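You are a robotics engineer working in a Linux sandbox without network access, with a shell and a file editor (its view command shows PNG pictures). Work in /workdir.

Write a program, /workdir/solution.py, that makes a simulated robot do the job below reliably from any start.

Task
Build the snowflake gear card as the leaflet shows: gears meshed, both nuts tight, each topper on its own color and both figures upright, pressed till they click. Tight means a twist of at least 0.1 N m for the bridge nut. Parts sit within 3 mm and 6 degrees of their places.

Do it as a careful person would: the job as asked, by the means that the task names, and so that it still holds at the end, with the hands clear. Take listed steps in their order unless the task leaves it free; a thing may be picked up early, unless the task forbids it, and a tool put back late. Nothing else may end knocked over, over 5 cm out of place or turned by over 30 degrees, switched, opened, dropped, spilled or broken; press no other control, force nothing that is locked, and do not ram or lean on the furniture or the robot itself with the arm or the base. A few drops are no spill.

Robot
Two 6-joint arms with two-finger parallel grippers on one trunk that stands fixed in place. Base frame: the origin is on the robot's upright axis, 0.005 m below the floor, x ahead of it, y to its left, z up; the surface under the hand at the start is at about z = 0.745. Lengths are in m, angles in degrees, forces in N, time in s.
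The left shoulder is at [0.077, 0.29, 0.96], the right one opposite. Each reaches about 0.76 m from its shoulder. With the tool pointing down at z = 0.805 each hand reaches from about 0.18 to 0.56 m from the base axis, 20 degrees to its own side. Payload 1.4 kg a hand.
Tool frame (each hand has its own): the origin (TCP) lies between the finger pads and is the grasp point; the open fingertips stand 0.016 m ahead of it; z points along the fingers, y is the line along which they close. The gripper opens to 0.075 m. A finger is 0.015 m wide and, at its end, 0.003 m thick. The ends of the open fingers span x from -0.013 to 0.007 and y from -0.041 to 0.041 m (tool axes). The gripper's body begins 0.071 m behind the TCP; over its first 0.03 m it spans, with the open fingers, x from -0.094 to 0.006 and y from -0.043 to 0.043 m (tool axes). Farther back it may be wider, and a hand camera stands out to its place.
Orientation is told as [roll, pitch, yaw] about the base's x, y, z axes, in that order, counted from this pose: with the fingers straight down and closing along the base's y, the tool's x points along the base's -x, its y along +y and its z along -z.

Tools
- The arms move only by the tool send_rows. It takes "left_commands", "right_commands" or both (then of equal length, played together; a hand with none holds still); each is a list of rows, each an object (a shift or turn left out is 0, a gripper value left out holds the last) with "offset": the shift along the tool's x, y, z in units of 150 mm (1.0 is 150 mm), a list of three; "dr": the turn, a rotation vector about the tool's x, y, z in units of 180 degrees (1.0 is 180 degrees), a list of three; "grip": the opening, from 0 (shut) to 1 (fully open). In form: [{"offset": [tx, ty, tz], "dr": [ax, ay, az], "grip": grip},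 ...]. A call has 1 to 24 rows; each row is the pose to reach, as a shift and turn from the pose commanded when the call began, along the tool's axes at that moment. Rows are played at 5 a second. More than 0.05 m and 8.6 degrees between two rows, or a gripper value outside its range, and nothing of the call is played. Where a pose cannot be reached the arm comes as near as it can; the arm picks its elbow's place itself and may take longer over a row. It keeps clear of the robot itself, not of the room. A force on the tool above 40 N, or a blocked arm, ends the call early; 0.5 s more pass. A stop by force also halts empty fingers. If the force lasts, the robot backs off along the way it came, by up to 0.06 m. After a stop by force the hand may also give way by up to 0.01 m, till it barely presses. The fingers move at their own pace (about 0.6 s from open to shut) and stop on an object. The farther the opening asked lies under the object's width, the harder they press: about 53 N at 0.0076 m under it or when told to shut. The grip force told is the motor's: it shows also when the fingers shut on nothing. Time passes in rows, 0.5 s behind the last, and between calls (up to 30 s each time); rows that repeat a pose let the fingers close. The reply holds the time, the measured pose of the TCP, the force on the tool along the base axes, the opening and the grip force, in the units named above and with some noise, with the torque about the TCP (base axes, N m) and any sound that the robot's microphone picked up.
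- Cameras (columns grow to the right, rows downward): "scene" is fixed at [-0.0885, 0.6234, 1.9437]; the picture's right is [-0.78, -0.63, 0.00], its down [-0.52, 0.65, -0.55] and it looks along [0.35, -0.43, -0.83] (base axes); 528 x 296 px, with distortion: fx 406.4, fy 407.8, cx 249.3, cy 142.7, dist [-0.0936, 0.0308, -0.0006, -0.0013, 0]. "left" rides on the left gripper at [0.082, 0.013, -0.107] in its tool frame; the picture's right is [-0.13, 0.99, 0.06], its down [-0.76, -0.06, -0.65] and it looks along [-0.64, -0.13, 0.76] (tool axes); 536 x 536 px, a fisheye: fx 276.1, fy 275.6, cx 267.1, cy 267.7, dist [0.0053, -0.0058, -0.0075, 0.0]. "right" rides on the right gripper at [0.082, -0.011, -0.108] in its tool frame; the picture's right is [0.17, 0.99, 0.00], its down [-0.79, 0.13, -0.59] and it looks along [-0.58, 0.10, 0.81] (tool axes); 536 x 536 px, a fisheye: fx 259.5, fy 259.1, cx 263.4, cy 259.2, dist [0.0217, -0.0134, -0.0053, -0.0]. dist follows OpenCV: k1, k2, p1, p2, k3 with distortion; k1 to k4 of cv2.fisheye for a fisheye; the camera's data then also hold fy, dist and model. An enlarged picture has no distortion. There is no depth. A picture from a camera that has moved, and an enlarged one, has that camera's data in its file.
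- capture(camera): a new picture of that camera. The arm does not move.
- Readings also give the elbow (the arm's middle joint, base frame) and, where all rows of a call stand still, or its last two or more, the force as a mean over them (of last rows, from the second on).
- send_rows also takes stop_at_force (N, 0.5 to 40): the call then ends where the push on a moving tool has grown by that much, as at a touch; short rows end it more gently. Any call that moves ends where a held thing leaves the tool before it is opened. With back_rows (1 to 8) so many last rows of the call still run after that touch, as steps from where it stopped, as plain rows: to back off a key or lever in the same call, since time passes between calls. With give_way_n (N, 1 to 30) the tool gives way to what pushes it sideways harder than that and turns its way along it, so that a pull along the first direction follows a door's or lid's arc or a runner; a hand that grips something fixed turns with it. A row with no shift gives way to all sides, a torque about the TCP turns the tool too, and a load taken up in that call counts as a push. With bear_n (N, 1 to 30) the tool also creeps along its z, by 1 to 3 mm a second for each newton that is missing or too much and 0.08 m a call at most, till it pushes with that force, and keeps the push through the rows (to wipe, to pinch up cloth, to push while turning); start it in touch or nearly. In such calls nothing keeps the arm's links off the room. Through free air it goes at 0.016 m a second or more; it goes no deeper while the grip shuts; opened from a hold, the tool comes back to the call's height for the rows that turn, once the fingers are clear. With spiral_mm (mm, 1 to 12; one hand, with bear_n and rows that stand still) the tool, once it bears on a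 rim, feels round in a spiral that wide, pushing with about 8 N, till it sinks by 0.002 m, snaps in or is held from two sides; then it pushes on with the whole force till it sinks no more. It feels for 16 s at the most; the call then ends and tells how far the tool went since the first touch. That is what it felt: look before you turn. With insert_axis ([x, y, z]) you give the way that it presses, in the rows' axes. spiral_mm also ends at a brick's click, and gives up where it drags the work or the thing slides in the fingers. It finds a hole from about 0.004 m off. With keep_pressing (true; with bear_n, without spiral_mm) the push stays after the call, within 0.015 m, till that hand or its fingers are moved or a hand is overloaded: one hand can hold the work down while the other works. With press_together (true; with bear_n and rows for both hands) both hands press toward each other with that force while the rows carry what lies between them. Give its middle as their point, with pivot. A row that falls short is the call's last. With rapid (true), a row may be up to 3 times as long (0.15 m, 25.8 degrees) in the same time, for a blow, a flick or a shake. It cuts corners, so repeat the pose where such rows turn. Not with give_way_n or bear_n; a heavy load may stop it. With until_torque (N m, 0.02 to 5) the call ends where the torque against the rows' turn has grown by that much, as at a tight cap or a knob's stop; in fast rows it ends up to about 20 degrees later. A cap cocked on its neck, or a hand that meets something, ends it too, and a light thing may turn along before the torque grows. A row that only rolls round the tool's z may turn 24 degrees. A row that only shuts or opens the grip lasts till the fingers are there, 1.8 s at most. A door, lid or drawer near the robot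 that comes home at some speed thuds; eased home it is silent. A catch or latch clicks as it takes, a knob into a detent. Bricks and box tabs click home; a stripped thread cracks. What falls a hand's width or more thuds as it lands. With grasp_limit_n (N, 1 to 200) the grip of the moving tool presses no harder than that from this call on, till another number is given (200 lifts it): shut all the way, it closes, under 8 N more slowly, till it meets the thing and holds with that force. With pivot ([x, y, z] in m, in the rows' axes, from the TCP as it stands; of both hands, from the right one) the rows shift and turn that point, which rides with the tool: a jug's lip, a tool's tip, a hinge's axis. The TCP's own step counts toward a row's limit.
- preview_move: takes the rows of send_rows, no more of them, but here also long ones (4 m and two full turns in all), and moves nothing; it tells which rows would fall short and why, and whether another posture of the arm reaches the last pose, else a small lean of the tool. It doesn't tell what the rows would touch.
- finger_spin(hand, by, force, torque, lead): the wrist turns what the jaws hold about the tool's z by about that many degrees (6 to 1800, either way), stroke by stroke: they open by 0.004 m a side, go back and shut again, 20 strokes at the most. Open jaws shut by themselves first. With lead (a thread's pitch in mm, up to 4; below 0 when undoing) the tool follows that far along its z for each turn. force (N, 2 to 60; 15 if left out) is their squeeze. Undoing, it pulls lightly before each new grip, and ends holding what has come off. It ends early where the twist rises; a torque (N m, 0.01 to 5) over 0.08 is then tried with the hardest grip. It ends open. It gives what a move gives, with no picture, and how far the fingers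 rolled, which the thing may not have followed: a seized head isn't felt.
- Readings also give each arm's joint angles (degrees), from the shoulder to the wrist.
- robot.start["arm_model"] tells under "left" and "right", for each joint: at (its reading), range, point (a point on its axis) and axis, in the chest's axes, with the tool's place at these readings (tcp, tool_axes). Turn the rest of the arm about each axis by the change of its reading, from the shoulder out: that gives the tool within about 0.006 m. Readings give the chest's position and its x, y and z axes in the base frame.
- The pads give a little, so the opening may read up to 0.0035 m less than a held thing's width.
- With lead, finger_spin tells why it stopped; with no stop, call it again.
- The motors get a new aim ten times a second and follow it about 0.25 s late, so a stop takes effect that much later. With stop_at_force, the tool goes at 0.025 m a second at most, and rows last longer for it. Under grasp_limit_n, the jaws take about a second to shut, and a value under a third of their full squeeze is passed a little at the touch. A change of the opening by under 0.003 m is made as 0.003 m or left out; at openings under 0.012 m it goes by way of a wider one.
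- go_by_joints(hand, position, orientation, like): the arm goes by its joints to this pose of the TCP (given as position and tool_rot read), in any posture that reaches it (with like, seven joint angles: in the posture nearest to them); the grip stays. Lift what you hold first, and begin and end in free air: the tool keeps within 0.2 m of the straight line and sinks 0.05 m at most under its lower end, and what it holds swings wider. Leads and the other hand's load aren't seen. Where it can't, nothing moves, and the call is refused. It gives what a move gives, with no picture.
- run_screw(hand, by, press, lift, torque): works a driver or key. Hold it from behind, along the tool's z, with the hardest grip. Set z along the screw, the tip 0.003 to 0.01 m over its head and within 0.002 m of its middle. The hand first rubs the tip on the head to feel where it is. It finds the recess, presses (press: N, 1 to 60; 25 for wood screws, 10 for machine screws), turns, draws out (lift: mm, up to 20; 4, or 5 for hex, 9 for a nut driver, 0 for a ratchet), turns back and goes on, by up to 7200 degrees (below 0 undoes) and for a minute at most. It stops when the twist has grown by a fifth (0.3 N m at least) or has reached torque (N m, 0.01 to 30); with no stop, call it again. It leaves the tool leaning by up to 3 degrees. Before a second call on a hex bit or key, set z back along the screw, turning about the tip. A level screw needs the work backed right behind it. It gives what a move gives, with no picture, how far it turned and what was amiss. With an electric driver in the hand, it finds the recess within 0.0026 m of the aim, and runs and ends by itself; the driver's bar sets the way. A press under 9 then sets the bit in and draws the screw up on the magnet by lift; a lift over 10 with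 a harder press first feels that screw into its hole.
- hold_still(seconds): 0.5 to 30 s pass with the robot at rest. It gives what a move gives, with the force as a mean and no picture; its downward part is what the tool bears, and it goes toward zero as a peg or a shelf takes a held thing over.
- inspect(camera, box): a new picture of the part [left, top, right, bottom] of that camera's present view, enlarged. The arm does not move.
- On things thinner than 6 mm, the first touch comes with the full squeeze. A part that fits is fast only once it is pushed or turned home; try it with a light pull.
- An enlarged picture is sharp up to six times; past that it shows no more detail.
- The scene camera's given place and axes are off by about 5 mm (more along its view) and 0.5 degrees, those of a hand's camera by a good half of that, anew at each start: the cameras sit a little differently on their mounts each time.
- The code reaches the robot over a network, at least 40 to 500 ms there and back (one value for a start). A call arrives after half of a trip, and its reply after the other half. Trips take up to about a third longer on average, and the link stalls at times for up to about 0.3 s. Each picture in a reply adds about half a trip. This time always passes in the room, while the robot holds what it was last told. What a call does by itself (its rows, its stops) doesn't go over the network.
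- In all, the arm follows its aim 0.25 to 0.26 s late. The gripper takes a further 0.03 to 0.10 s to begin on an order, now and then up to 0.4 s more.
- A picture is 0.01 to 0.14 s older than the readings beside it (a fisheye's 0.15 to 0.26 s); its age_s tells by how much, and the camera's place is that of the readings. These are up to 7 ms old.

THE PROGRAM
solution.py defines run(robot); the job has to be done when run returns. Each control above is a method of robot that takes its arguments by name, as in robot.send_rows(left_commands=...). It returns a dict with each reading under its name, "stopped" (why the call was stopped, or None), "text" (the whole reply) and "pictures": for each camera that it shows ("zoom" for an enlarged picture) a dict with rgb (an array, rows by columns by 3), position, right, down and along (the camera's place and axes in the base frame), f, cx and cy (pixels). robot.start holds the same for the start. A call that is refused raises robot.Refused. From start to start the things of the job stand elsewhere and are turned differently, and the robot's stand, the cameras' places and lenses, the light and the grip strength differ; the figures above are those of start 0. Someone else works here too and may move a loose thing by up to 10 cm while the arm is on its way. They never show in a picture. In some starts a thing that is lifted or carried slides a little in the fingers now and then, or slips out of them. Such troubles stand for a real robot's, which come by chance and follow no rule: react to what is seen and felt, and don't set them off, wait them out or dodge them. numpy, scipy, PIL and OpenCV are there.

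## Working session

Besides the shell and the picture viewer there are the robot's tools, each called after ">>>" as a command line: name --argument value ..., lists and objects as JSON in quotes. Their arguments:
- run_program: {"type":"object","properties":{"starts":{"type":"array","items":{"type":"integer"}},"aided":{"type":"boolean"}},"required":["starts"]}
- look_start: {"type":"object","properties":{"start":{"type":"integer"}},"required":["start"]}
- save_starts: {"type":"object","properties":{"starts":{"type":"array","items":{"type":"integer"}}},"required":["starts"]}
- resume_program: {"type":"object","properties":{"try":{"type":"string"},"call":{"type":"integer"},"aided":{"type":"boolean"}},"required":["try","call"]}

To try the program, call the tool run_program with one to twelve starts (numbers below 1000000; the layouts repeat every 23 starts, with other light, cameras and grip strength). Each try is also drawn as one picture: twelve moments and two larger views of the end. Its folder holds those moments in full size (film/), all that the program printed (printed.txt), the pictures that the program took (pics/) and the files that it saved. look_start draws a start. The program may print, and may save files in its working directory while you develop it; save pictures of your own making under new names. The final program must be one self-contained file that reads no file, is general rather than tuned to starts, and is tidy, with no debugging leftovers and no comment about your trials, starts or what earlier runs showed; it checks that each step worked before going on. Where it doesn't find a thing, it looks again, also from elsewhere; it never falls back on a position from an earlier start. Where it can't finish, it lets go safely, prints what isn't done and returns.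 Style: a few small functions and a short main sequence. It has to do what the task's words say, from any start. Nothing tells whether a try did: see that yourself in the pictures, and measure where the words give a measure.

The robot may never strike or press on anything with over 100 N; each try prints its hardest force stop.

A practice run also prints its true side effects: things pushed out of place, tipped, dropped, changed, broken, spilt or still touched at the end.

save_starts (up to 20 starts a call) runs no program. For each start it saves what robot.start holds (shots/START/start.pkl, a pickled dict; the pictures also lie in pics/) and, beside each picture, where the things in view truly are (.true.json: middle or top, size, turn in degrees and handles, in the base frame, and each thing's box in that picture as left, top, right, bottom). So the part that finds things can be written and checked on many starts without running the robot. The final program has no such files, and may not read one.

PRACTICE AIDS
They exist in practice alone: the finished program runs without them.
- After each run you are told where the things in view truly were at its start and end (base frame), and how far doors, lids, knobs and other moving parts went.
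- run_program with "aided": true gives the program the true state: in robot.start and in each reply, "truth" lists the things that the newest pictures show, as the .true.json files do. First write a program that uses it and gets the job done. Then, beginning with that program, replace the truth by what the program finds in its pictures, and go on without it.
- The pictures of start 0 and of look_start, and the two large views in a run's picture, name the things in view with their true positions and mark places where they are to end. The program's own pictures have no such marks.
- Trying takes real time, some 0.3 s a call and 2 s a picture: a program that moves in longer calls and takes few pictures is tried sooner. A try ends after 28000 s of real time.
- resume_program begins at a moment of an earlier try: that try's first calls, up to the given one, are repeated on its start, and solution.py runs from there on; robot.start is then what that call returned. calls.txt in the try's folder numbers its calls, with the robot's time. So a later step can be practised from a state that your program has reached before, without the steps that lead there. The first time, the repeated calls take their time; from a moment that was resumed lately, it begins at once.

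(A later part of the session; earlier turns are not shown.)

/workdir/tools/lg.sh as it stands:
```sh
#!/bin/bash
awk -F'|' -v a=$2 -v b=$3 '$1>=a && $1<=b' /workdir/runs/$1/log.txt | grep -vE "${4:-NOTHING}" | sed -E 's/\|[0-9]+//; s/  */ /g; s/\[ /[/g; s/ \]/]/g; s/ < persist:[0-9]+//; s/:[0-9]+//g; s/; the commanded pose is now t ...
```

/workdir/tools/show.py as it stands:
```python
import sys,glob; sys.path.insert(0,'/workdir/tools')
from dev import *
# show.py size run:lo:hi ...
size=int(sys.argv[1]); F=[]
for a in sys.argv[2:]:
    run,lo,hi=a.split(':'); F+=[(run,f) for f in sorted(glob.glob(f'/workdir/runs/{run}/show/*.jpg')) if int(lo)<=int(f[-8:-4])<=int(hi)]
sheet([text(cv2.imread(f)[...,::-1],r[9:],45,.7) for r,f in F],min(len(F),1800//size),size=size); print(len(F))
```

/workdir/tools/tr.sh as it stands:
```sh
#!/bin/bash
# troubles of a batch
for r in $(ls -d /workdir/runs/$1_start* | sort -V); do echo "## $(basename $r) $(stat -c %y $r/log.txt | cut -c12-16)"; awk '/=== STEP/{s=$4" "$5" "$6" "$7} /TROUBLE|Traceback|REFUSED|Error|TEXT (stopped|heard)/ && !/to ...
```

>>> run_program --starts '[92,93,94,95,96,97,98,99,100,101,102,103]'

```text
start 92: the program ran to its end; ended at 1096 s after 519 calls; force stops 0; side effects: none; picture: runs/038_start92/film.png
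truly, at the start (base frame, m): red gear middle [0.393, 0.148, 0.764], turned 86.0 degrees; green gear middle [0.304, 0.402, 0.764], turned 102.0 degrees; yellow gear middle [0.456, 0.251, 0.764], turned 113.0 degrees; blue gear middle [0.593, 0.381, 0.764], turned 57.0 degrees; pink gear middle [0.535, 0.237, 0.764], turned 17.0 degrees; teal gear middle [0.435, 0.361, 0.764], turned -36.0 degrees; steel spacer middle [0.416, 0.417, 0.751], turned -76.0 degrees; steel spacer middle [0.462, -0.218, 0.757], turned -163.0 degrees; white bridge strip middle [0.342, -0.079, 0.761], turned -84.0 degrees; red snowflake topper middle [0.424, -0.196, 0.763], turned -26.0 degrees; green snowflake topper middle [0.6, 0.055, 0.757], turned -173.0 degrees; yellow snowflake topper middle [0.362, 0.095, 0.757], turned -108.0 degrees; blue snowflake topper middle [0.535, -0.215, 0.757], turned 169.0 degrees; pink snowflake topper middle [0.588, -0.033, 0.757], turned 84.0 degrees; teal snowflake topper middle [0.601, -0.239, 0.757], turned -85.0 degrees; bridge nut middle [0.416, -0.253, 0.757], turned -5.0 degrees
truly, at the end (base frame, m): red gear middle [0.53, 0.143, 0.77], turned 105.0 degrees; green gear middle [0.513, 0.108, 0.77], turned 15.0 degrees; yellow gear middle [0.529, 0.072, 0.77], turned 73.0 degrees; blue gear middle [0.511, 0.034, 0.77], turned 6.0 degrees; pink gear middle [0.527, -0.005, 0.77], turned -5.0 degrees; teal gear middle [0.509, -0.04, 0.77], turned -91.0 degrees; steel spacer middle [0.517, -0.083, 0.763], turned -137.0 degrees; white bridge strip middle [0.52, 0.051, 0.772], turned -91.0 degrees; red snowflake topper middle [0.424, -0.196, 0.763], turned -26.0 degrees; green snowflake topper middle [0.6, 0.055, 0.757], turned -173.0 degrees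; yellow snowflake topper middle [0.362, 0.095, 0.757], turned -108.0 degrees; blue snowflake topper middle [0.535, -0.215, 0.757], turned 169.0 degrees; pink snowflake topper middle [0.588, -0.033, 0.757], turned 84.0 degrees; teal snowflake topper middle [0.602, -0.239, 0.757], turned -85.0 degrees; bridge nut middle [0.363, -0.005, 0.757], turned -153.0 degrees; bridge nut middle [0.377, -0.253, 0.757], turned 56.0 degrees
Stopped: the part is not where it was. Not done: left nut, tightening the left nut, right nut, tightening the right nut, teal topper, pink topper, blue topper, yellow topper, green topper, red topper, gingerbread man, mug.

start 93: the program ran to its end; ended at 1424 s after 854 calls; force stops 0; side effects: none; picture: runs/038_start93/film.png
truly, at the start (base frame, m): red gear middle [0.262, 0.05, 0.755], turned 82.0 degrees; green gear middle [0.579, 0.308, 0.755], turned -68.0 degrees; yellow gear middle [0.309, 0.191, 0.755], turned 65.0 degrees; blue gear middle [0.514, 0.27, 0.755], turned 107.0 degrees; pink gear middle [0.58, 0.258, 0.755], turned -64.0 degrees; teal gear middle [0.434, 0.311, 0.755], turned 51.0 degrees; steel spacer middle [0.349, 0.264, 0.749], turned -113.0 degrees; steel spacer middle [0.351, -0.206, 0.749], turned -90.0 degrees; white bridge strip middle [0.259, -0.193, 0.745], turned 92.0 degrees; red snowflake topper middle [0.486, -0.2, 0.754], turned 57.0 degrees; green snowflake topper middle [0.57, -0.128, 0.748], turned -74.0 degrees; yellow snowflake topper middle [0.572, -0.28, 0.748], turned -95.0 degrees; blue snowflake topper middle [0.524, -0.281, 0.748], turned 17.0 degrees; pink snowflake topper middle [0.463, -0.308, 0.748], turned -158.0 degrees; teal snowflake topper middle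 [0.586, -0.214, 0.748], turned 51.0 degrees; bridge nut middle [0.323, 0.023, 0.749], turned 77.0 degrees
truly, at the end (base frame, m): green gear middle [0.481, 0.03, 0.76], turned -133.0 degrees; yellow gear middle [0.495, -0.002, 0.76], turned 71.0 degrees; blue gear middle [0.479, -0.037, 0.76], turned 72.0 degrees; pink gear middle [0.494, -0.073, 0.76], turned -92.0 degrees; teal gear middle [0.478, -0.104, 0.76], turned -20.0 degrees; steel spacer middle [0.485, -0.143, 0.754], turned -136.0 degrees; white bridge strip middle [0.487, -0.022, 0.762], turned -91.0 degrees; red snowflake topper middle [0.497, 0.061, 0.778], turned 84.0 degrees; green snowflake topper middle [0.481, 0.03, 0.773], turned -7.0 degrees; yellow snowflake topper middle [0.495, -0.002, 0.773], turned -56.0 degrees; blue snowflake topper middle [0.479, -0.037, 0.773], turned 79.0 degrees; pink snowflake topper middle [0.494, -0.072, 0.773], turned -116.0 degrees; teal snowflake topper middle [0.478, -0.104, 0.773], turned 54.0 degrees; bridge nut middle [0.49, 0.099, 0.77], turned -10.0 degrees; bridge nut middle [0.485, -0.143, 0.77], turned 111.0 degrees; gingerbread figure middle [0.426, 0.06, 0.754], turned -91.0 degrees
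The card is built.

start 94: the program ran to its end; ended at 1406 s after 902 calls; force stops 0; side effects: none; picture: runs/038_start94/film.png
truly, at the start (base frame, m): red gear middle [0.451, 0.15, 0.765], turned 33.0 degrees; green gear middle [0.508, 0.347, 0.763], turned -106.0 degrees; yellow gear middle [0.417, 0.29, 0.765], turned 10.0 degrees; blue gear middle [0.516, 0.213, 0.765], turned 125.0 degrees; pink gear middle [0.601, 0.3, 0.765], turned 154.0 degrees; teal gear middle [0.315, 0.268, 0.765], turned -15.0 degrees; steel spacer middle [0.367, 0.053, 0.759], turned -89.0 degrees; steel spacer middle [0.534, -0.296, 0.759], turned -133.0 degrees; white bridge strip middle [0.4, -0.203, 0.762], turned -89.0 degrees; red snowflake topper middle [0.556, -0.185, 0.764], turned 156.0 degrees; green snowflake topper middle [0.635, 0.021, 0.759], turned -118.0 degrees; yellow snowflake topper middle [0.647, -0.249, 0.759], turned -79.0 degrees; blue snowflake topper middle [0.699, -0.308, 0.753], turned 167.0 degrees; pink snowflake topper middle [0.371, -0.366, 0.759], turned 170.0 degrees; teal snowflake topper middle [0.637, -0.297, 0.759], turned -137.0 degrees; bridge nut middle [0.561, -0.336, 0.759], turned -58.0 degrees
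truly, at the end (base frame, m): red gear middle [0.567, 0.054, 0.77], turned 41.0 degrees; green gear middle [0.552, 0.023, 0.77], turned -173.0 degrees; yellow gear middle [0.568, -0.009, 0.77], turned -16.0 degrees; blue gear middle [0.554, -0.042, 0.77], turned 92.0 degrees; pink gear middle [0.57, -0.076, 0.77], turned 107.0 degrees; teal gear middle [0.556, -0.107, 0.77], turned -66.0 degrees; steel spacer middle [0.558, 0.09, 0.765], turned -41.0 degrees; white bridge strip middle [0.561, -0.027, 0.772], turned -88.0 degrees; red snowflake topper middle [0.566, 0.054, 0.788], turned -178.0 degrees; green snowflake topper middle [0.552, 0.023, 0.783], turned -118.0 degrees; yellow snowflake topper middle [0.568, -0.009, 0.783], turned -64.0 degrees; blue snowflake topper middle [0.554, -0.042, 0.783], turned -173.0 degrees; pink snowflake topper middle [0.57, -0.076, 0.783], turned -114.0 degrees; teal snowflake topper middle [0.556, -0.107, 0.783], turned -119.0 degrees; bridge nut middle [0.558, 0.09, 0.779], turned 72.0 degrees; bridge nut middle [0.564, -0.145, 0.779], turned 66.0 degrees
The card is built.

start 95: the program ran to its end; ended at 1712 s after 1001 calls; force stops 0; side effects: none; picture: runs/038_start95/film.png
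truly, at the start (base frame, m): red gear middle [0.441, 0.217, 0.759], turned 9.0 degrees; green gear middle [0.496, 0.302, 0.759], turned -83.0 degrees; yellow gear middle [0.324, 0.017, 0.757], turned -87.0 degrees; blue gear middle [0.591, 0.303, 0.759], turned 26.0 degrees; pink gear middle [0.624, 0.189, 0.759], turned -70.0 degrees; teal gear middle [0.406, 0.319, 0.759], turned -58.0 degrees; steel spacer middle [0.337, 0.309, 0.752], turned -34.0 degrees; steel spacer middle [0.428, -0.272, 0.752], turned -27.0 degrees; white bridge strip middle [0.389, -0.011, 0.757], turned 98.0 degrees; red snowflake topper middle [0.451, -0.039, 0.758], turned -167.0 degrees; green snowflake topper middle [0.681, -0.095, 0.752], turned -160.0 degrees; yellow snowflake topper middle [0.579, -0.219, 0.752], turned 108.0 degrees; blue snowflake topper middle [0.368, -0.246, 0.752], turned -149.0 degrees; pink snowflake topper middle [0.607, -0.297, 0.752], turned 57.0 degrees; teal snowflake topper middle [0.724, -0.289, 0.746], turned -173.0 degrees; bridge nut middle [0.473, -0.319, 0.752], turned -171.0 degrees
truly, at the end (base frame, m): red gear middle [0.577, 0.099, 0.765], turned 14.0 degrees; green gear middle [0.564, 0.063, 0.765], turned -104.0 degrees; blue gear middle [0.572, -0.01, 0.765], turned -3.0 degrees; teal gear middle [0.58, -0.083, 0.765], turned -108.0 degrees; white bridge strip middle [0.578, 0.007, 0.767], turned -83.0 degrees; red snowflake topper middle [0.451, -0.039, 0.758], turned -167.0 degrees; green snowflake topper middle [0.682, -0.095, 0.752], turned -160.0 degrees; yellow snowflake topper middle [0.585, 0.029, 0.779], turned 137.0 degrees; blue snowflake topper middle [0.572, -0.01, 0.779], turned -153.0 degrees; pink snowflake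 topper middle [0.593, -0.047, 0.779], turned 91.0 degrees; teal snowflake topper middle [0.58, -0.083, 0.779], turned -134.0 degrees; bridge nut middle [0.563, 0.139, 0.775], turned 86.0 degrees; bridge nut middle [0.594, -0.125, 0.775], turned 85.0 degrees; gingerbread figure middle [0.533, -0.201, 0.751], turned -149.0 degrees; cocoa mug figure middle [0.348, 0.24, 0.751], turned -104.0 degrees
Stopped: the part has moved. Not done: green topper, red topper, gingerbread man, mug.

start 96: the program ran to its end; ended at 1590 s after 904 calls; force stops 0; side effects: none; picture: runs/038_start96/film.png
truly, at the start (base frame, m): red gear middle [0.311, 0.322, 0.759], turned 178.0 degrees; green gear middle [0.368, 0.354, 0.757], turned -163.0 degrees; yellow gear middle [0.486, 0.318, 0.759], turned 68.0 degrees; blue gear middle [0.566, 0.219, 0.759], turned 60.0 degrees; pink gear middle [0.724, 0.319, 0.753], turned 169.0 degrees; teal gear middle [0.438, 0.342, 0.758], turned 175.0 degrees; steel spacer middle [0.446, 0.247, 0.753], turned -89.0 degrees; steel spacer middle [0.371, -0.367, 0.747], turned -122.0 degrees; white bridge strip middle [0.343, -0.003, 0.759], turned 71.0 degrees; red snowflake topper middle [0.451, -0.274, 0.758], turned 42.0 degrees; green snowflake topper middle [0.378, -0.28, 0.753], turned 11.0 degrees; yellow snowflake topper middle [0.684, -0.226, 0.747], turned 178.0 degrees; blue snowflake topper middle [0.587, -0.304, 0.753], turned -74.0 degrees; pink snowflake topper middle [0.595, -0.222, 0.753], turned 89.0 degrees; teal snowflake topper middle [0.536, -0.314, 0.753], turned -139.0 degrees; bridge nut middle [0.471, -0.186, 0.753], turned -29.0 degrees
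truly, at the end (base frame, m): green gear middle [0.519, 0.057, 0.765], turned 122.0 degrees; yellow gear middle [0.535, 0.021, 0.765], turned 41.0 degrees; blue gear middle [0.518, -0.016, 0.765], turned 31.0 degrees; pink gear middle [0.533, -0.054, 0.765], turned 130.0 degrees; teal gear middle [0.517, -0.088, 0.765], turned 101.0 degrees; white bridge strip middle [0.526, 0.0, 0.767], turned -91.0 degrees; red snowflake topper middle [0.536, 0.09, 0.785], turned 84.0 degrees; green snowflake topper middle [0.519, 0.057, 0.779], turned 4.0 degrees; yellow snowflake topper middle [0.535, 0.021, 0.779], turned -146.0 degrees; blue snowflake topper middle [0.518, -0.016, 0.779], turned -51.0 degrees; pink snowflake topper middle [0.534, -0.055, 0.779], turned 99.0 degrees; teal snowflake topper middle [0.517, -0.088, 0.779], turned -116.0 degrees; bridge nut middle [0.528, 0.13, 0.775], turned -13.0 degrees; bridge nut middle [0.524, -0.13, 0.775], turned -15.0 degrees; gingerbread figure middle [0.459, 0.088, 0.758], turned -91.0 degrees; cocoa mug figure middle [0.457, -0.087, 0.758], turned -91.0 degrees
The card is built.

start 97: the program ran to its end; ended at 1523 s after 905 calls; force stops 0; side effects: none; picture: runs/038_start97/film.png
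truly, at the start (base frame, m): red gear middle [0.467, 0.252, 0.752], turned 40.0 degrees; green gear middle [0.332, 0.338, 0.752], turned 102.0 degrees; yellow gear middle [0.57, 0.355, 0.75], turned 130.0 degrees; blue gear middle [0.531, 0.197, 0.752], turned -82.0 degrees; pink gear middle [0.596, 0.04, 0.752], turned 80.0 degrees; teal gear middle [0.333, 0.215, 0.752], turned -17.0 degrees; steel spacer middle [0.383, 0.049, 0.745], turned 95.0 degrees; steel spacer middle [0.303, -0.137, 0.745], turned 153.0 degrees; white bridge strip middle [0.334, -0.109, 0.75], turned -88.0 degrees; red snowflake topper middle [0.35, -0.327, 0.751], turned -7.0 degrees; green snowflake topper middle [0.544, -0.187, 0.745], turned 69.0 degrees; yellow snowflake topper middle [0.641, -0.349, 0.74], turned -139.0 degrees; blue snowflake topper middle [0.548, -0.228, 0.745], turned 36.0 degrees; pink snowflake topper middle [0.406, -0.357, 0.745], turned -100.0 degrees; teal snowflake topper middle [0.711, -0.287, 0.74], turned 146.0 degrees; bridge nut middle [0.293, -0.202, 0.745], turned 67.0 degrees
truly, at the end (base frame, m): red gear middle [0.519, 0.075, 0.757], turned 42.0 degrees; green gear middle [0.503, 0.042, 0.757], turned -5.0 degrees; yellow gear middle [0.519, 0.008, 0.757], turned 75.0 degrees; blue gear middle [0.504, -0.027, 0.757], turned -109.0 degrees; pink gear middle [0.52, -0.063, 0.757], turned 49.0 degrees; teal gear middle [0.504, -0.095, 0.757], turned -43.0 degrees; steel spacer middle [0.511, 0.112, 0.751], turned 147.0 degrees; white bridge strip middle [0.511, -0.011, 0.759], turned -90.0 degrees; red snowflake topper middle [0.519, 0.074, 0.775], turned 85.0 degrees; green snowflake topper middle [0.503, 0.042, 0.77], turned 120.0 degrees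; yellow snowflake topper middle [0.519, 0.008, 0.77], turned -100.0 degrees; blue snowflake topper middle [0.504, -0.027, 0.77], turned 55.0 degrees; pink snowflake topper middle [0.519, -0.063, 0.77], turned -45.0 degrees; teal snowflake topper middle [0.503, -0.095, 0.77], turned 170.0 degrees; bridge nut middle [0.511, -0.135, 0.767], turned -155.0 degrees; bridge nut middle [0.511, 0.112, 0.767], turned -53.0 degrees
The card is built.

start 98: the program ran to its end; ended at 1587 s after 785 calls; force stops 0; side effects: none; picture: runs/038_start98/film.png
truly, at the start (base frame, m): red gear middle [0.349, -0.061, 0.764], turned 148.0 degrees; green gear middle [0.325, 0.248, 0.764], turned -174.0 degrees; yellow gear middle [0.394, 0.265, 0.764], turned 58.0 degrees; blue gear middle [0.587, 0.323, 0.764], turned -179.0 degrees; pink gear middle [0.629, 0.209, 0.764], turned 42.0 degrees; teal gear middle [0.495, 0.336, 0.764], turned 149.0 degrees; steel spacer middle [0.332, 0.316, 0.757], turned -89.0 degrees; steel spacer middle [0.54, -0.342, 0.755], turned 99.0 degrees; white bridge strip middle [0.398, 0.009, 0.763], turned -79.0 degrees; red snowflake topper middle [0.338, -0.119, 0.757], turned 25.0 degrees; yellow snowflake topper middle [0.61, -0.192, 0.757], turned 81.0 degrees; blue snowflake topper middle [0.369, -0.269, 0.757], turned 155.0 degrees; pink snowflake topper middle [0.641, -0.228, 0.757], turned -150.0 degrees; teal snowflake topper middle [0.65, -0.128, 0.757], turned -160.0 degrees; bridge nut middle [0.344, -0.197, 0.753], turned -166.0 degrees; bridge nut middle [0.427, -0.251, 0.757], turned 136.0 degrees
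truly, at the end (base frame, m): red gear middle [0.576, 0.106, 0.77], turned 175.0 degrees; green gear middle [0.561, 0.07, 0.77], turned -152.0 degrees; yellow gear middle [0.58, 0.034, 0.77], turned 46.0 degrees; blue gear middle [0.565, -0.006, 0.77], turned 154.0 degrees; pink gear middle [0.584, -0.045, 0.77], turned 25.0 degrees; teal gear middle [0.568, -0.081, 0.77], turned 104.0 degrees; steel spacer middle [0.579, -0.125, 0.764], turned 175.0 degrees; white bridge strip middle [0.573, 0.012, 0.775], turned -87.0 degrees; red snowflake topper middle [0.338, -0.119, 0.757], turned 25.0 degrees; green snowflake topper middle [0.635, 0.109, 0.757], turned 144.0 degrees; yellow snowflake topper middle [0.61, -0.192, 0.757], turned 81.0 degrees; blue snowflake topper middle [0.369, -0.269, 0.757], turned 155.0 degrees; pink snowflake topper middle [0.642, -0.228, 0.757], turned -150.0 degrees; teal snowflake topper middle [0.651, -0.128, 0.757], turned -160.0 degrees; bridge nut middle [0.31, -0.188, 0.751], turned -42.0 degrees; bridge nut middle [0.566, 0.148, 0.781], turned -5.0 degrees
Stopped: the part is not where it was. Not done: right nut, tightening the right nut, teal topper, pink topper, blue topper, yellow topper, green topper, red topper, gingerbread man, mug.

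start 99: the program ran to its end; ended at 1835 s after 1006 calls; force stops 0; side effects: none; picture: runs/038_start99/film.png
truly, at the start (base frame, m): red gear middle [0.616, 0.434, 0.761], turned 149.0 degrees; green gear middle [0.436, 0.25, 0.763], turned 4.0 degrees; yellow gear middle [0.311, 0.091, 0.763], turned -174.0 degrees; blue gear middle [0.703, 0.369, 0.758], turned 138.0 degrees; pink gear middle [0.514, 0.278, 0.763], turned -72.0 degrees; teal gear middle [0.484, 0.383, 0.763], turned 116.0 degrees; steel spacer middle [0.287, 0.417, 0.751], turned -123.0 degrees; steel spacer middle [0.302, -0.166, 0.757], turned -147.0 degrees; white bridge strip middle [0.402, -0.228, 0.761], turned -3.0 degrees; red snowflake topper middle [0.384, 0.047, 0.762], turned -33.0 degrees; green snowflake topper middle [0.592, -0.085, 0.757], turned 31.0 degrees; yellow snowflake topper middle [0.343, -0.114, 0.757], turned 76.0 degrees; blue snowflake topper middle [0.528, -0.276, 0.757], turned 141.0 degrees; pink snowflake topper middle [0.58, -0.173, 0.757], turned 62.0 degrees; teal snowflake topper middle [0.605, 0.033, 0.757], turned 137.0 degrees; bridge nut middle [0.396, 0.097, 0.757], turned 139.0 degrees
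truly, at the end (base frame, m): green gear middle [0.52, 0.119, 0.769], turned -6.0 degrees; yellow gear middle [0.535, 0.083, 0.769], turned -137.0 degrees; blue gear middle [0.518, 0.047, 0.769], turned 89.0 degrees; pink gear middle [0.533, 0.009, 0.769], turned -118.0 degrees; teal gear middle [0.516, -0.025, 0.769], turned 77.0 degrees; steel spacer middle [0.523, -0.066, 0.763], turned 162.0 degrees; white bridge strip middle [0.526, 0.063, 0.771], turned -91.0 degrees; red snowflake topper middle [0.537, 0.152, 0.788], turned 34.0 degrees; green snowflake topper middle [0.52, 0.119, 0.783], turned 43.0 degrees; yellow snowflake topper middle [0.535, 0.083, 0.783], turned 114.0 degrees; blue snowflake topper middle [0.518, 0.047, 0.783], turned 159.0 degrees; pink snowflake topper middle [0.534, 0.009, 0.783], turned 78.0 degrees; teal snowflake topper middle [0.516, -0.025, 0.783], turned 129.0 degrees; bridge nut middle [0.53, 0.191, 0.779], turned 87.0 degrees; bridge nut middle [0.523, -0.066, 0.779], turned -21.0 degrees; gingerbread figure middle [0.461, 0.15, 0.762], turned -91.0 degrees
The card is built.

start 100: the program ran to its end; ended at 1469 s after 880 calls; force stops 0; side effects: none; picture: runs/038_start100/film.png
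truly, at the start (base frame, m): red gear middle [0.226, 0.255, 0.752], turned -58.0 degrees; green gear middle [0.353, 0.274, 0.752], turned 83.0 degrees; yellow gear middle [0.455, 0.394, 0.752], turned -125.0 degrees; blue gear middle [0.507, 0.325, 0.752], turned -72.0 degrees; pink gear middle [0.484, 0.251, 0.752], turned 30.0 degrees; teal gear middle [0.214, 0.142, 0.752], turned -83.0 degrees; steel spacer middle [0.41, 0.331, 0.746], turned 52.0 degrees; steel spacer middle [0.309, -0.014, 0.746], turned -92.0 degrees; white bridge strip middle [0.267, 0.063, 0.752], turned 89.0 degrees; red snowflake topper middle [0.317, 0.055, 0.751], turned 26.0 degrees; green snowflake topper middle [0.584, -0.211, 0.74], turned -121.0 degrees; yellow snowflake topper middle [0.512, -0.156, 0.746], turned -113.0 degrees; blue snowflake topper middle [0.504, -0.197, 0.746], turned 78.0 degrees; pink snowflake topper middle [0.332, -0.231, 0.746], turned -159.0 degrees; teal snowflake topper middle [0.491, -0.265, 0.746], turned -65.0 degrees; bridge nut middle [0.337, -0.174, 0.746], turned -126.0 degrees
truly, at the end (base frame, m): red gear middle [0.452, 0.15, 0.759], turned 7.0 degrees; green gear middle [0.435, 0.117, 0.759], turned 122.0 degrees; yellow gear middle [0.451, 0.08, 0.759], turned -165.0 degrees; blue gear middle [0.433, 0.043, 0.759], turned -91.0 degrees; pink gear middle [0.449, 0.004, 0.759], turned -7.0 degrees; teal gear middle [0.432, -0.029, 0.759], turned -117.0 degrees; steel spacer middle [0.444, 0.192, 0.752], turned 43.0 degrees; steel spacer middle [0.439, -0.072, 0.752], turned -44.0 degrees; white bridge strip middle [0.441, 0.06, 0.76], turned -91.0 degrees; red snowflake topper middle [0.452, 0.15, 0.778], turned 84.0 degrees;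 green snowflake topper middle [0.435, 0.116, 0.772], turned -66.0 degrees; yellow snowflake topper middle [0.451, 0.08, 0.772], turned -71.0 degrees; blue snowflake topper middle [0.433, 0.043, 0.772], turned 169.0 degrees; pink snowflake topper middle [0.449, 0.004, 0.772], turned -156.0 degrees; teal snowflake topper middle [0.432, -0.029, 0.772], turned -6.0 degrees; bridge nut middle [0.444, 0.191, 0.769], turned 53.0 degrees
The card is built.

start 101: the program ran to its end; ended at 1557 s after 903 calls; force stops 0; side effects: none; picture: runs/038_start101/film.png
truly, at the start (base frame, m): red gear middle [0.423, 0.323, 0.754], turned -112.0 degrees; green gear middle [0.483, 0.257, 0.754], turned 46.0 degrees; yellow gear middle [0.484, 0.187, 0.754], turned -104.0 degrees; blue gear middle [0.6, 0.323, 0.754], turned 82.0 degrees; pink gear middle [0.566, 0.181, 0.754], turned -104.0 degrees; teal gear middle [0.471, 0.36, 0.754], turned 4.0 degrees; steel spacer middle [0.39, 0.099, 0.748], turned -83.0 degrees; steel spacer middle [0.445, -0.214, 0.748], turned 114.0 degrees; white bridge strip middle [0.318, 0.179, 0.751], turned 98.0 degrees; red snowflake topper middle [0.348, -0.299, 0.753], turned -12.0 degrees; green snowflake topper middle [0.566, -0.186, 0.748], turned -72.0 degrees; yellow snowflake topper middle [0.492, -0.28, 0.748], turned 157.0 degrees; blue snowflake topper middle [0.578, -0.133, 0.748], turned 167.0 degrees; pink snowflake topper middle [0.434, -0.314, 0.748], turned -142.0 degrees; teal snowflake topper middle [0.572, -0.288, 0.748], turned 56.0 degrees; bridge nut middle [0.349, -0.109, 0.748], turned 83.0 degrees
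truly, at the end (base frame, m): red gear middle [0.527, 0.087, 0.759], turned -129.0 degrees; green gear middle [0.509, 0.059, 0.759], turned 30.0 degrees; yellow gear middle [0.52, 0.025, 0.759], turned -141.0 degrees; blue gear middle [0.501, -0.006, 0.759], turned 43.0 degrees; pink gear middle [0.512, -0.043, 0.759], turned -152.0 degrees; teal gear middle [0.494, -0.071, 0.759], turned -25.0 degrees; steel spacer middle [0.524, 0.125, 0.753], turned -48.0 degrees; white bridge strip middle [0.51, 0.007, 0.761], turned -97.0 degrees; red snowflake topper middle [0.528, 0.088, 0.777], turned -17.0 degrees; green snowflake topper middle [0.509, 0.059, 0.771], turned -17.0 degrees; yellow snowflake topper middle [0.52, 0.025, 0.771], turned -172.0 degrees; blue snowflake topper middle [0.501, -0.006, 0.771], turned -127.0 degrees; pink snowflake topper middle [0.512, -0.042, 0.771], turned -102.0 degrees; teal snowflake topper middle [0.494, -0.071, 0.771], turned 93.0 degrees; bridge nut middle [0.524, 0.125, 0.768], turned 78.0 degrees; bridge nut middle [0.496, -0.11, 0.768], turned -78.0 degrees
The card is built.

start 102: the program ran to its end; ended at 1851 s after 1038 calls; force stops 1, the hardest at 42 N; side effects: none; picture: runs/038_start102/film.png
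truly, at the start (base frame, m): red gear middle [0.477, 0.322, 0.756], turned -9.0 degrees; green gear middle [0.595, 0.276, 0.756], turned 168.0 degrees; yellow gear middle [0.37, 0.044, 0.756], turned -7.0 degrees; blue gear middle [0.459, 0.165, 0.756], turned 69.0 degrees; pink gear middle [0.732, 0.261, 0.751], turned 18.0 degrees; teal gear middle [0.555, 0.165, 0.756], turned 22.0 degrees; steel spacer middle [0.467, 0.228, 0.75], turned 88.0 degrees; steel spacer middle [0.478, -0.219, 0.75], turned -168.0 degrees; white bridge strip middle [0.32, -0.055, 0.748], turned 88.0 degrees; red snowflake topper middle [0.426, -0.37, 0.755], turned -171.0 degrees; green snowflake topper middle [0.641, -0.151, 0.75], turned -8.0 degrees; yellow snowflake topper middle [0.656, 0.063, 0.75], turned 131.0 degrees; blue snowflake topper middle [0.59, -0.34, 0.75], turned 1.0 degrees; pink snowflake topper middle [0.34, -0.147, 0.748], turned 34.0 degrees; teal snowflake topper middle [0.635, -0.228, 0.75], turned -114.0 degrees; bridge nut middle [0.406, -0.162, 0.75], turned 46.0 degrees
truly, at the end (base frame, m): red gear middle [0.565, 0.063, 0.762], turned -57.0 degrees; green gear middle [0.549, 0.03, 0.762], turned 144.0 degrees; blue gear middle [0.549, -0.038, 0.762], turned 52.0 degrees; pink gear middle [0.565, -0.075, 0.762], turned -7.0 degrees; teal gear middle [0.549, -0.107, 0.762], turned 6.0 degrees; steel spacer middle [0.558, -0.147, 0.756], turned -167.0 degrees; white bridge strip middle [0.558, -0.023, 0.764], turned -90.0 degrees; red snowflake topper middle [0.565, 0.063, 0.78], turned -110.0 degrees; green snowflake topper middle [0.55, 0.03, 0.775], turned 40.0 degrees; yellow snowflake topper middle [0.565, -0.003, 0.775], turned 135.0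 degrees; blue snowflake topper middle [0.549, -0.038, 0.775], turned 25.0 degrees; pink snowflake topper middle [0.565, -0.075, 0.775], turned -100.0 degrees; teal snowflake topper middle [0.549, -0.107, 0.775], turned -100.0 degrees; bridge nut middle [0.557, -0.147, 0.772], turned 100.0 degrees; bridge nut middle [0.557, 0.101, 0.772], turned 127.0 degrees; gingerbread figure middle [0.493, 0.06, 0.756], turned -90.0 degrees
The card is built.

start 103: the program ran to its end; ended at 1944 s after 962 calls; force stops 0; side effects: none; picture: runs/038_start103/film.png
truly, at the start (base frame, m): red gear middle [0.444, 0.279, 0.767], turned -111.0 degrees; green gear middle [0.581, 0.319, 0.767], turned 105.0 degrees; yellow gear middle [0.321, 0.36, 0.767], turned 142.0 degrees; blue gear middle [0.452, 0.342, 0.767], turned 165.0 degrees; pink gear middle [0.519, 0.219, 0.767], turned 37.0 degrees; teal gear middle [0.364, 0.26, 0.767], turned -111.0 degrees; steel spacer middle [0.23, 0.223, 0.761], turned -177.0 degrees; steel spacer middle [0.185, -0.221, 0.761], turned -146.0 degrees; white bridge strip middle [0.219, -0.039, 0.767], turned 81.0 degrees; red snowflake topper middle [0.315, -0.03, 0.766], turned -19.0 degrees; green snowflake topper middle [0.348, -0.221, 0.761], turned -4.0 degrees; yellow snowflake topper middle [0.507, -0.201, 0.761], turned 120.0 degrees; blue snowflake topper middle [0.506, -0.248, 0.761], turned 56.0 degrees; pink snowflake topper middle [0.441, -0.275, 0.761], turned 16.0 degrees; teal snowflake topper middle [0.503, -0.082, 0.761], turned -19.0 degrees; bridge nut middle [0.457, -0.332, 0.755], turned 37.0 degrees
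truly, at the end (base frame, m): green gear middle [0.44, 0.088, 0.773], turned 70.0 degrees; blue gear middle [0.43, 0.021, 0.773], turned 121.0 degrees; pink gear middle [0.44, -0.016, 0.773], turned -14.0 degrees; teal gear middle [0.42, -0.046, 0.773], turned -148.0 degrees; steel spacer middle [0.422, -0.086, 0.767], turned 136.0 degrees; white bridge strip middle [0.44, 0.035, 0.774], turned -98.0 degrees; red snowflake topper middle [0.46, 0.117, 0.791], turned 52.0 degrees; green snowflake topper middle [0.44, 0.088, 0.785], turned -3.0 degrees; yellow snowflake topper middle [0.45, 0.053, 0.785], turned 96.0 degrees; blue snowflake topper middle [0.43, 0.021, 0.785], turned 137.0 degrees; pink snowflake topper middle [0.44, -0.016, 0.785], turned 62.0 degrees; teal snowflake topper middle [0.42, -0.045, 0.785], turned -49.0 degrees; bridge nut middle [0.422, -0.086, 0.782], turned -144.0 degrees; bridge nut middle [0.458, 0.155, 0.782], turned -174.0 degrees; gingerbread figure middle [0.389, 0.125, 0.766], turned -98.0 degrees; cocoa mug figure middle [0.365, -0.037, 0.766], turned -99.0 degrees
The card is built.
```

```bash
cd /workdir; rm -rf runs/038*/pics; N=12 tools/tr.sh 038; grep -h SURVEY runs/038*/log.txt | cut -c1-110
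```

```text
## 038_start92 06:57
[5 teal gear] 239|474 TROUBLE 0 straddle < take < fetch < fit_part < fit_gear the part has moved
[5 teal gear] 251|499 TROUBLE 1 sight < examine < clear_the_way < fit_part < fit_gear the part is not where it was
[9 left nut] 401|820 TEXT stopped in row 6 (left hand): the held thing left the tool
[9 left nut] 403|822 TROUBLE 0 play < follow < swing < swing < travel < carry < fetch < fit_part stopped in row 6 (left hand): the held thing left the tool
[9 left nut] 415|845 TROUBLE 1 sight < examine < clear_the_way < fit_part the part is not where it was
[9 left nut] 429|880 TROUBLE 2 sight < examine < clear_the_way < fit_part the part is not where it was
[9 left nut] 444|917 TROUBLE 3 sight < examine < clear_the_way < fit_part the part is not where it was
[9 left nut] 459|954 TROUBLE 4 sight < examine < clear_the_way < fit_part the part is not where it was
[9 left nut] 474|990 TROUBLE 5 sight < examine < clear_the_way < fit_part the part is not where it was
[9 left nut] 489|1027 TROUBLE 6 sight < examine < clear_the_way < fit_part the part is not where it was
[9 left nut] 504|1064 TROUBLE 7 sight < examine < clear_the_way < fit_part the part is not where it was
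## 038_start93 07:41
[8 bridge strip] 354|619 TROUBLE 0 straddle < take < fetch < fit_part the part has moved
## 038_start94 07:43
## 038_start95 07:47
[17 green topper] 861|1404 TROUBLE 0 straddle < take < fetch < fit_part the part has moved
[17 green topper] 879|1445 TROUBLE 1 straddle < take < fetch < fit_part the part has moved
[17 green topper] 897|1485 TROUBLE 2 straddle < take < fetch < fit_part the part has moved
[17 green topper] 914|1524 TROUBLE 3 sight < straddle < take < fetch < fit_part the part is not where it was
[17 green topper] 932|1561 TROUBLE 4 straddle < take < fetch < fit_part the part has moved
[17 green topper] 950|1600 TROUBLE 5 straddle < take < fetch < fit_part the part has moved
[17 green topper] 968|1641 TROUBLE 6 straddle < take < fetch < fit_part the part has moved
[17 green topper] 986|1681 TROUBLE 7 straddle < take < fetch < fit_part the part has moved
## 038_start96 07:47
## 038_start97 07:41
[11 right nut] 505|879 TEXT stopped in row 9 (right hand): the held thing left the tool
[11 right nut] 507|881 TROUBLE 0 play < follow < swing < swing < travel < carry < fetch < fit_part stopped in row 9 (right hand): the held thing left the tool
[11 right nut] 520|909 TROUBLE 1 sight < examine < clear_the_way < fit_part the part is not where it was
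## 038_start98 07:29
[8 bridge strip] 346|712 TROUBLE 0 find_card < fetch < fit_part the card is not to be seen
[8 bridge strip] 381|790 TROUBLE 1 fit_part the part does not sit right
[9 left nut] 409|858 TEXT stopped in row 6 (left hand): the held thing left the tool
[9 left nut] 411|860 TROUBLE 0 play < follow < glide < lift < lift < fetch < fit_part stopped in row 6 (left hand): the held thing left the tool
[9 left nut] 425|894 TROUBLE 1 sight < examine < clear_the_way < fit_part the part is not where it was
[11 right nut] 668|1306 TROUBLE 0 sight < examine < clear_the_way < fit_part the part is not where it was
[11 right nut] 683|1343 TROUBLE 1 sight < straddle < take < fetch < fit_part the part is not where it was
[11 right nut] 698|1380 TROUBLE 2 sight < straddle < take < fetch < fit_part the part is not where it was
[11 right nut] 713|1416 TROUBLE 3 sight < straddle < take < fetch < fit_part the part is not where it was
[11 right nut] 726|1446 TROUBLE 4 sight < examine < clear_the_way < fit_part the part is not where it was
[11 right nut] 741|1484 TROUBLE 5 sight < straddle < take < fetch < fit_part the part is not where it was
[11 right nut] 754|1514 TROUBLE 6 sight < examine < clear_the_way < fit_part the part is not where it was
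## 038_start99 07:59
## 038_start100 07:41
## 038_start101 07:51
## 038_start102 07:53
[8 bridge strip] 297|536 TROUBLE 0 sight < examine < clear_the_way < fit_part the part is not where it was
[14 pink topper] 727|1246 TEXT stopped in row 1 (right hand): the force on the tool passed its limit at 42 N (the readings are from after the stop)
[14 pink topper] 729|1248 TROUBLE 0 play < grip < straddle < take < fetch < fit_part stopped in row 1 (right hand): the force on the tool passed its limit at 42 N (the re
[16 yellow topper] 800|1385 TROUBLE 0 straddle < take < fetch < fit_part the part has moved
[16 yellow topper] 816|1418 TROUBLE 1 straddle < take < fetch < fit_part the part has moved
[16 yellow topper] 832|1451 TROUBLE 2 straddle < take < fetch < fit_part the part has moved
[16 yellow topper] 848|1484 TROUBLE 3 straddle < take < fetch < fit_part the part has moved
## 038_start103 07:52
[0 red gear] 116|260 TROUBLE 0 sight < straddle < take < fetch < fit_part < fit_gear the part is not where it was
[8 bridge strip] 332|658 TROUBLE 0 play < follow < glide < straddle < take < relay < clear_the_way < fit_part out of reach
[8 bridge strip] 373|824 TROUBLE 1 play < follow < glide < straddle < take < relay < clear_the_way < fit_part out of reach
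108|196 SURVEY [] {} ['teal', 'green', 'red', 'blue', 'pink', 'yellow']
109|206 SURVEY [] {} ['pink', 'red', 'green', 'teal', 'yellow', 'blue']
106|197 SURVEY [('strip', None)] {'topper': -1} ['yellow', 'red', 'blue', 'green', 'teal']
109|220 SURVEY [] {'gingerbread man': -1} ['yellow', 'red', 'pink', 'green', 'blue', 'teal']
895|1809 SURVEY [] {} []
109|224 SURVEY [] {} ['teal', 'yellow', 'pink', 'red', 'blue', 'green']
108|196 SURVEY [] {} ['teal', 'green', 'yellow', 'pink', 'blue', 'red']
107|177 SURVEY [] {} ['blue', 'green', 'pink', 'teal', 'yellow', 'red']
107|191 SURVEY [] {} ['teal', 'pink', 'yellow', 'green', 'blue', 'red']
107|196 SURVEY [] {} ['pink', 'teal', 'yellow', 'red', 'blue', 'green']
108|199 SURVEY [] {} ['green', 'blue', 'pink', 'yellow', 'teal', 'red']
108|215 SURVEY [('nut', None)] {} ['blue', 'green', 'teal', 'yellow', 'pink', 'red']
108|207 SURVEY [] {'gingerbread man': -1} ['teal', 'blue', 'green', 'red', 'pink', 'yellow']
927|1664 SURVEY [] {} []
```

```bash
cd /workdir; for r in runs/0{1,2,3}*_start*; do [ -f $r/log.txt ] && awk -v r=$r '/=== STEP/{s=$4" "$5" "$6" "$7} /TEXT stopped.*held thing/{print r,"["s"]",$1}' $r/log.txt; done | grep -v 035_; echo; for r in runs/035*_start*; do awk -v r=$r '/=== STEP/{s=$4" "$5" "$6" "$7} /TEXT stopped.*held thing/{print r,"["s"]",$1}' $r/log.txt; done;  tools/lg.sh 038_start92 385 445 "stops so far"
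```

```text
runs/032_start1 [19 gingerbread man cpu] 851|1612
runs/032_start10 [8 bridge strip cpu] 502|926
runs/032_start3 [8 bridge strip cpu] 316|638
runs/032_start3 [8 bridge strip cpu] 371|753
runs/033_start23 [11 right nut cpu] 495|1096
runs/033_start25 [2 yellow gear cpu] 156|339
runs/033_start3 [9 left nut cpu] 385|852
runs/038_start92 [9 left nut cpu] 401|820
runs/038_start97 [11 right nut cpu] 505|879
runs/038_start98 [9 left nut cpu] 409|858

runs/035_start37 [11 right nut cpu] 764|1413
385 track 0.77 6 [0.26 -0.17 0.34] [-0.19 -0.02 -0.] tilt 0.1
388 card 0.98 1 [-0.4 0.43 1.3] tilt 0.5
389 track 0.76 8 [0.77 -1.06 0.68] [-0.6 -0.15 0.06] tilt 0.6
389 WAY nut 1.3 inf
389 PICK nut None 1.3 left lean 15 roll 0 [392.24 -2.61 757.09]
394 track 0.78 6 [-0.49 -1.15 -1.32] [0.5 0.27 -0.] tilt 0.1
396 lower 18 [-0.25 0.78 0.58] bias [0. 0. 0.]
397 track 0.76 6 [0.11 -0.11 0.2] [-0.04 -0.04 -0.] tilt 0.1
398 gripped 24.1 of 25.3 [0.04 -0.03 -0.09]
400 track 0.81 6 [0.68 -0.68 -0.87] [-0.27 0.35 -0.] tilt 0.4
400 seen [194.7 -128.54 5.99] [-1. 0.55 129.71]
400 carry 0.4
401 TEXT stopped in row 6 (left hand): the held thing left the tool
403 TROUBLE 0 play < follow < swing < swing < travel < carry < fetch < fit_part stopped in row 6 (left hand): the held thing left the tool
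411 card 0.98 1 [0.51 -1. -0.69] tilt 0.7
413 track 0.12 8 [-8.93 1.36 -1.01] [1.35 -2.24 -48.44] tilt 2.2
415 TROUBLE 1 sight < examine < clear_the_way < fit_part the part is not where it was
423 card 0.98 1 [0.12 -0.02 0.23] tilt 0.7
427 track 0.50 9 [-2.19 5.66 3.11] [13.41 8.86 0.02] tilt 8.4
429 TROUBLE 2 sight < examine < clear_the_way < fit_part the part is not where it was
438 card 0.98 1 [-0.24 0.11 -0.14] tilt 0.7
442 track 0.49 8 [-1.58 -0.66 3.19] [-1.75 3.68 -0.] tilt 0.1
444 TROUBLE 3 sight < examine < clear_the_way < fit_part the part is not where it was
```

```bash
cd /workdir; python tools/show.py 300 038_start92:385:445 038_start98:395:426 038_start98:660:700
```

```text
18
```

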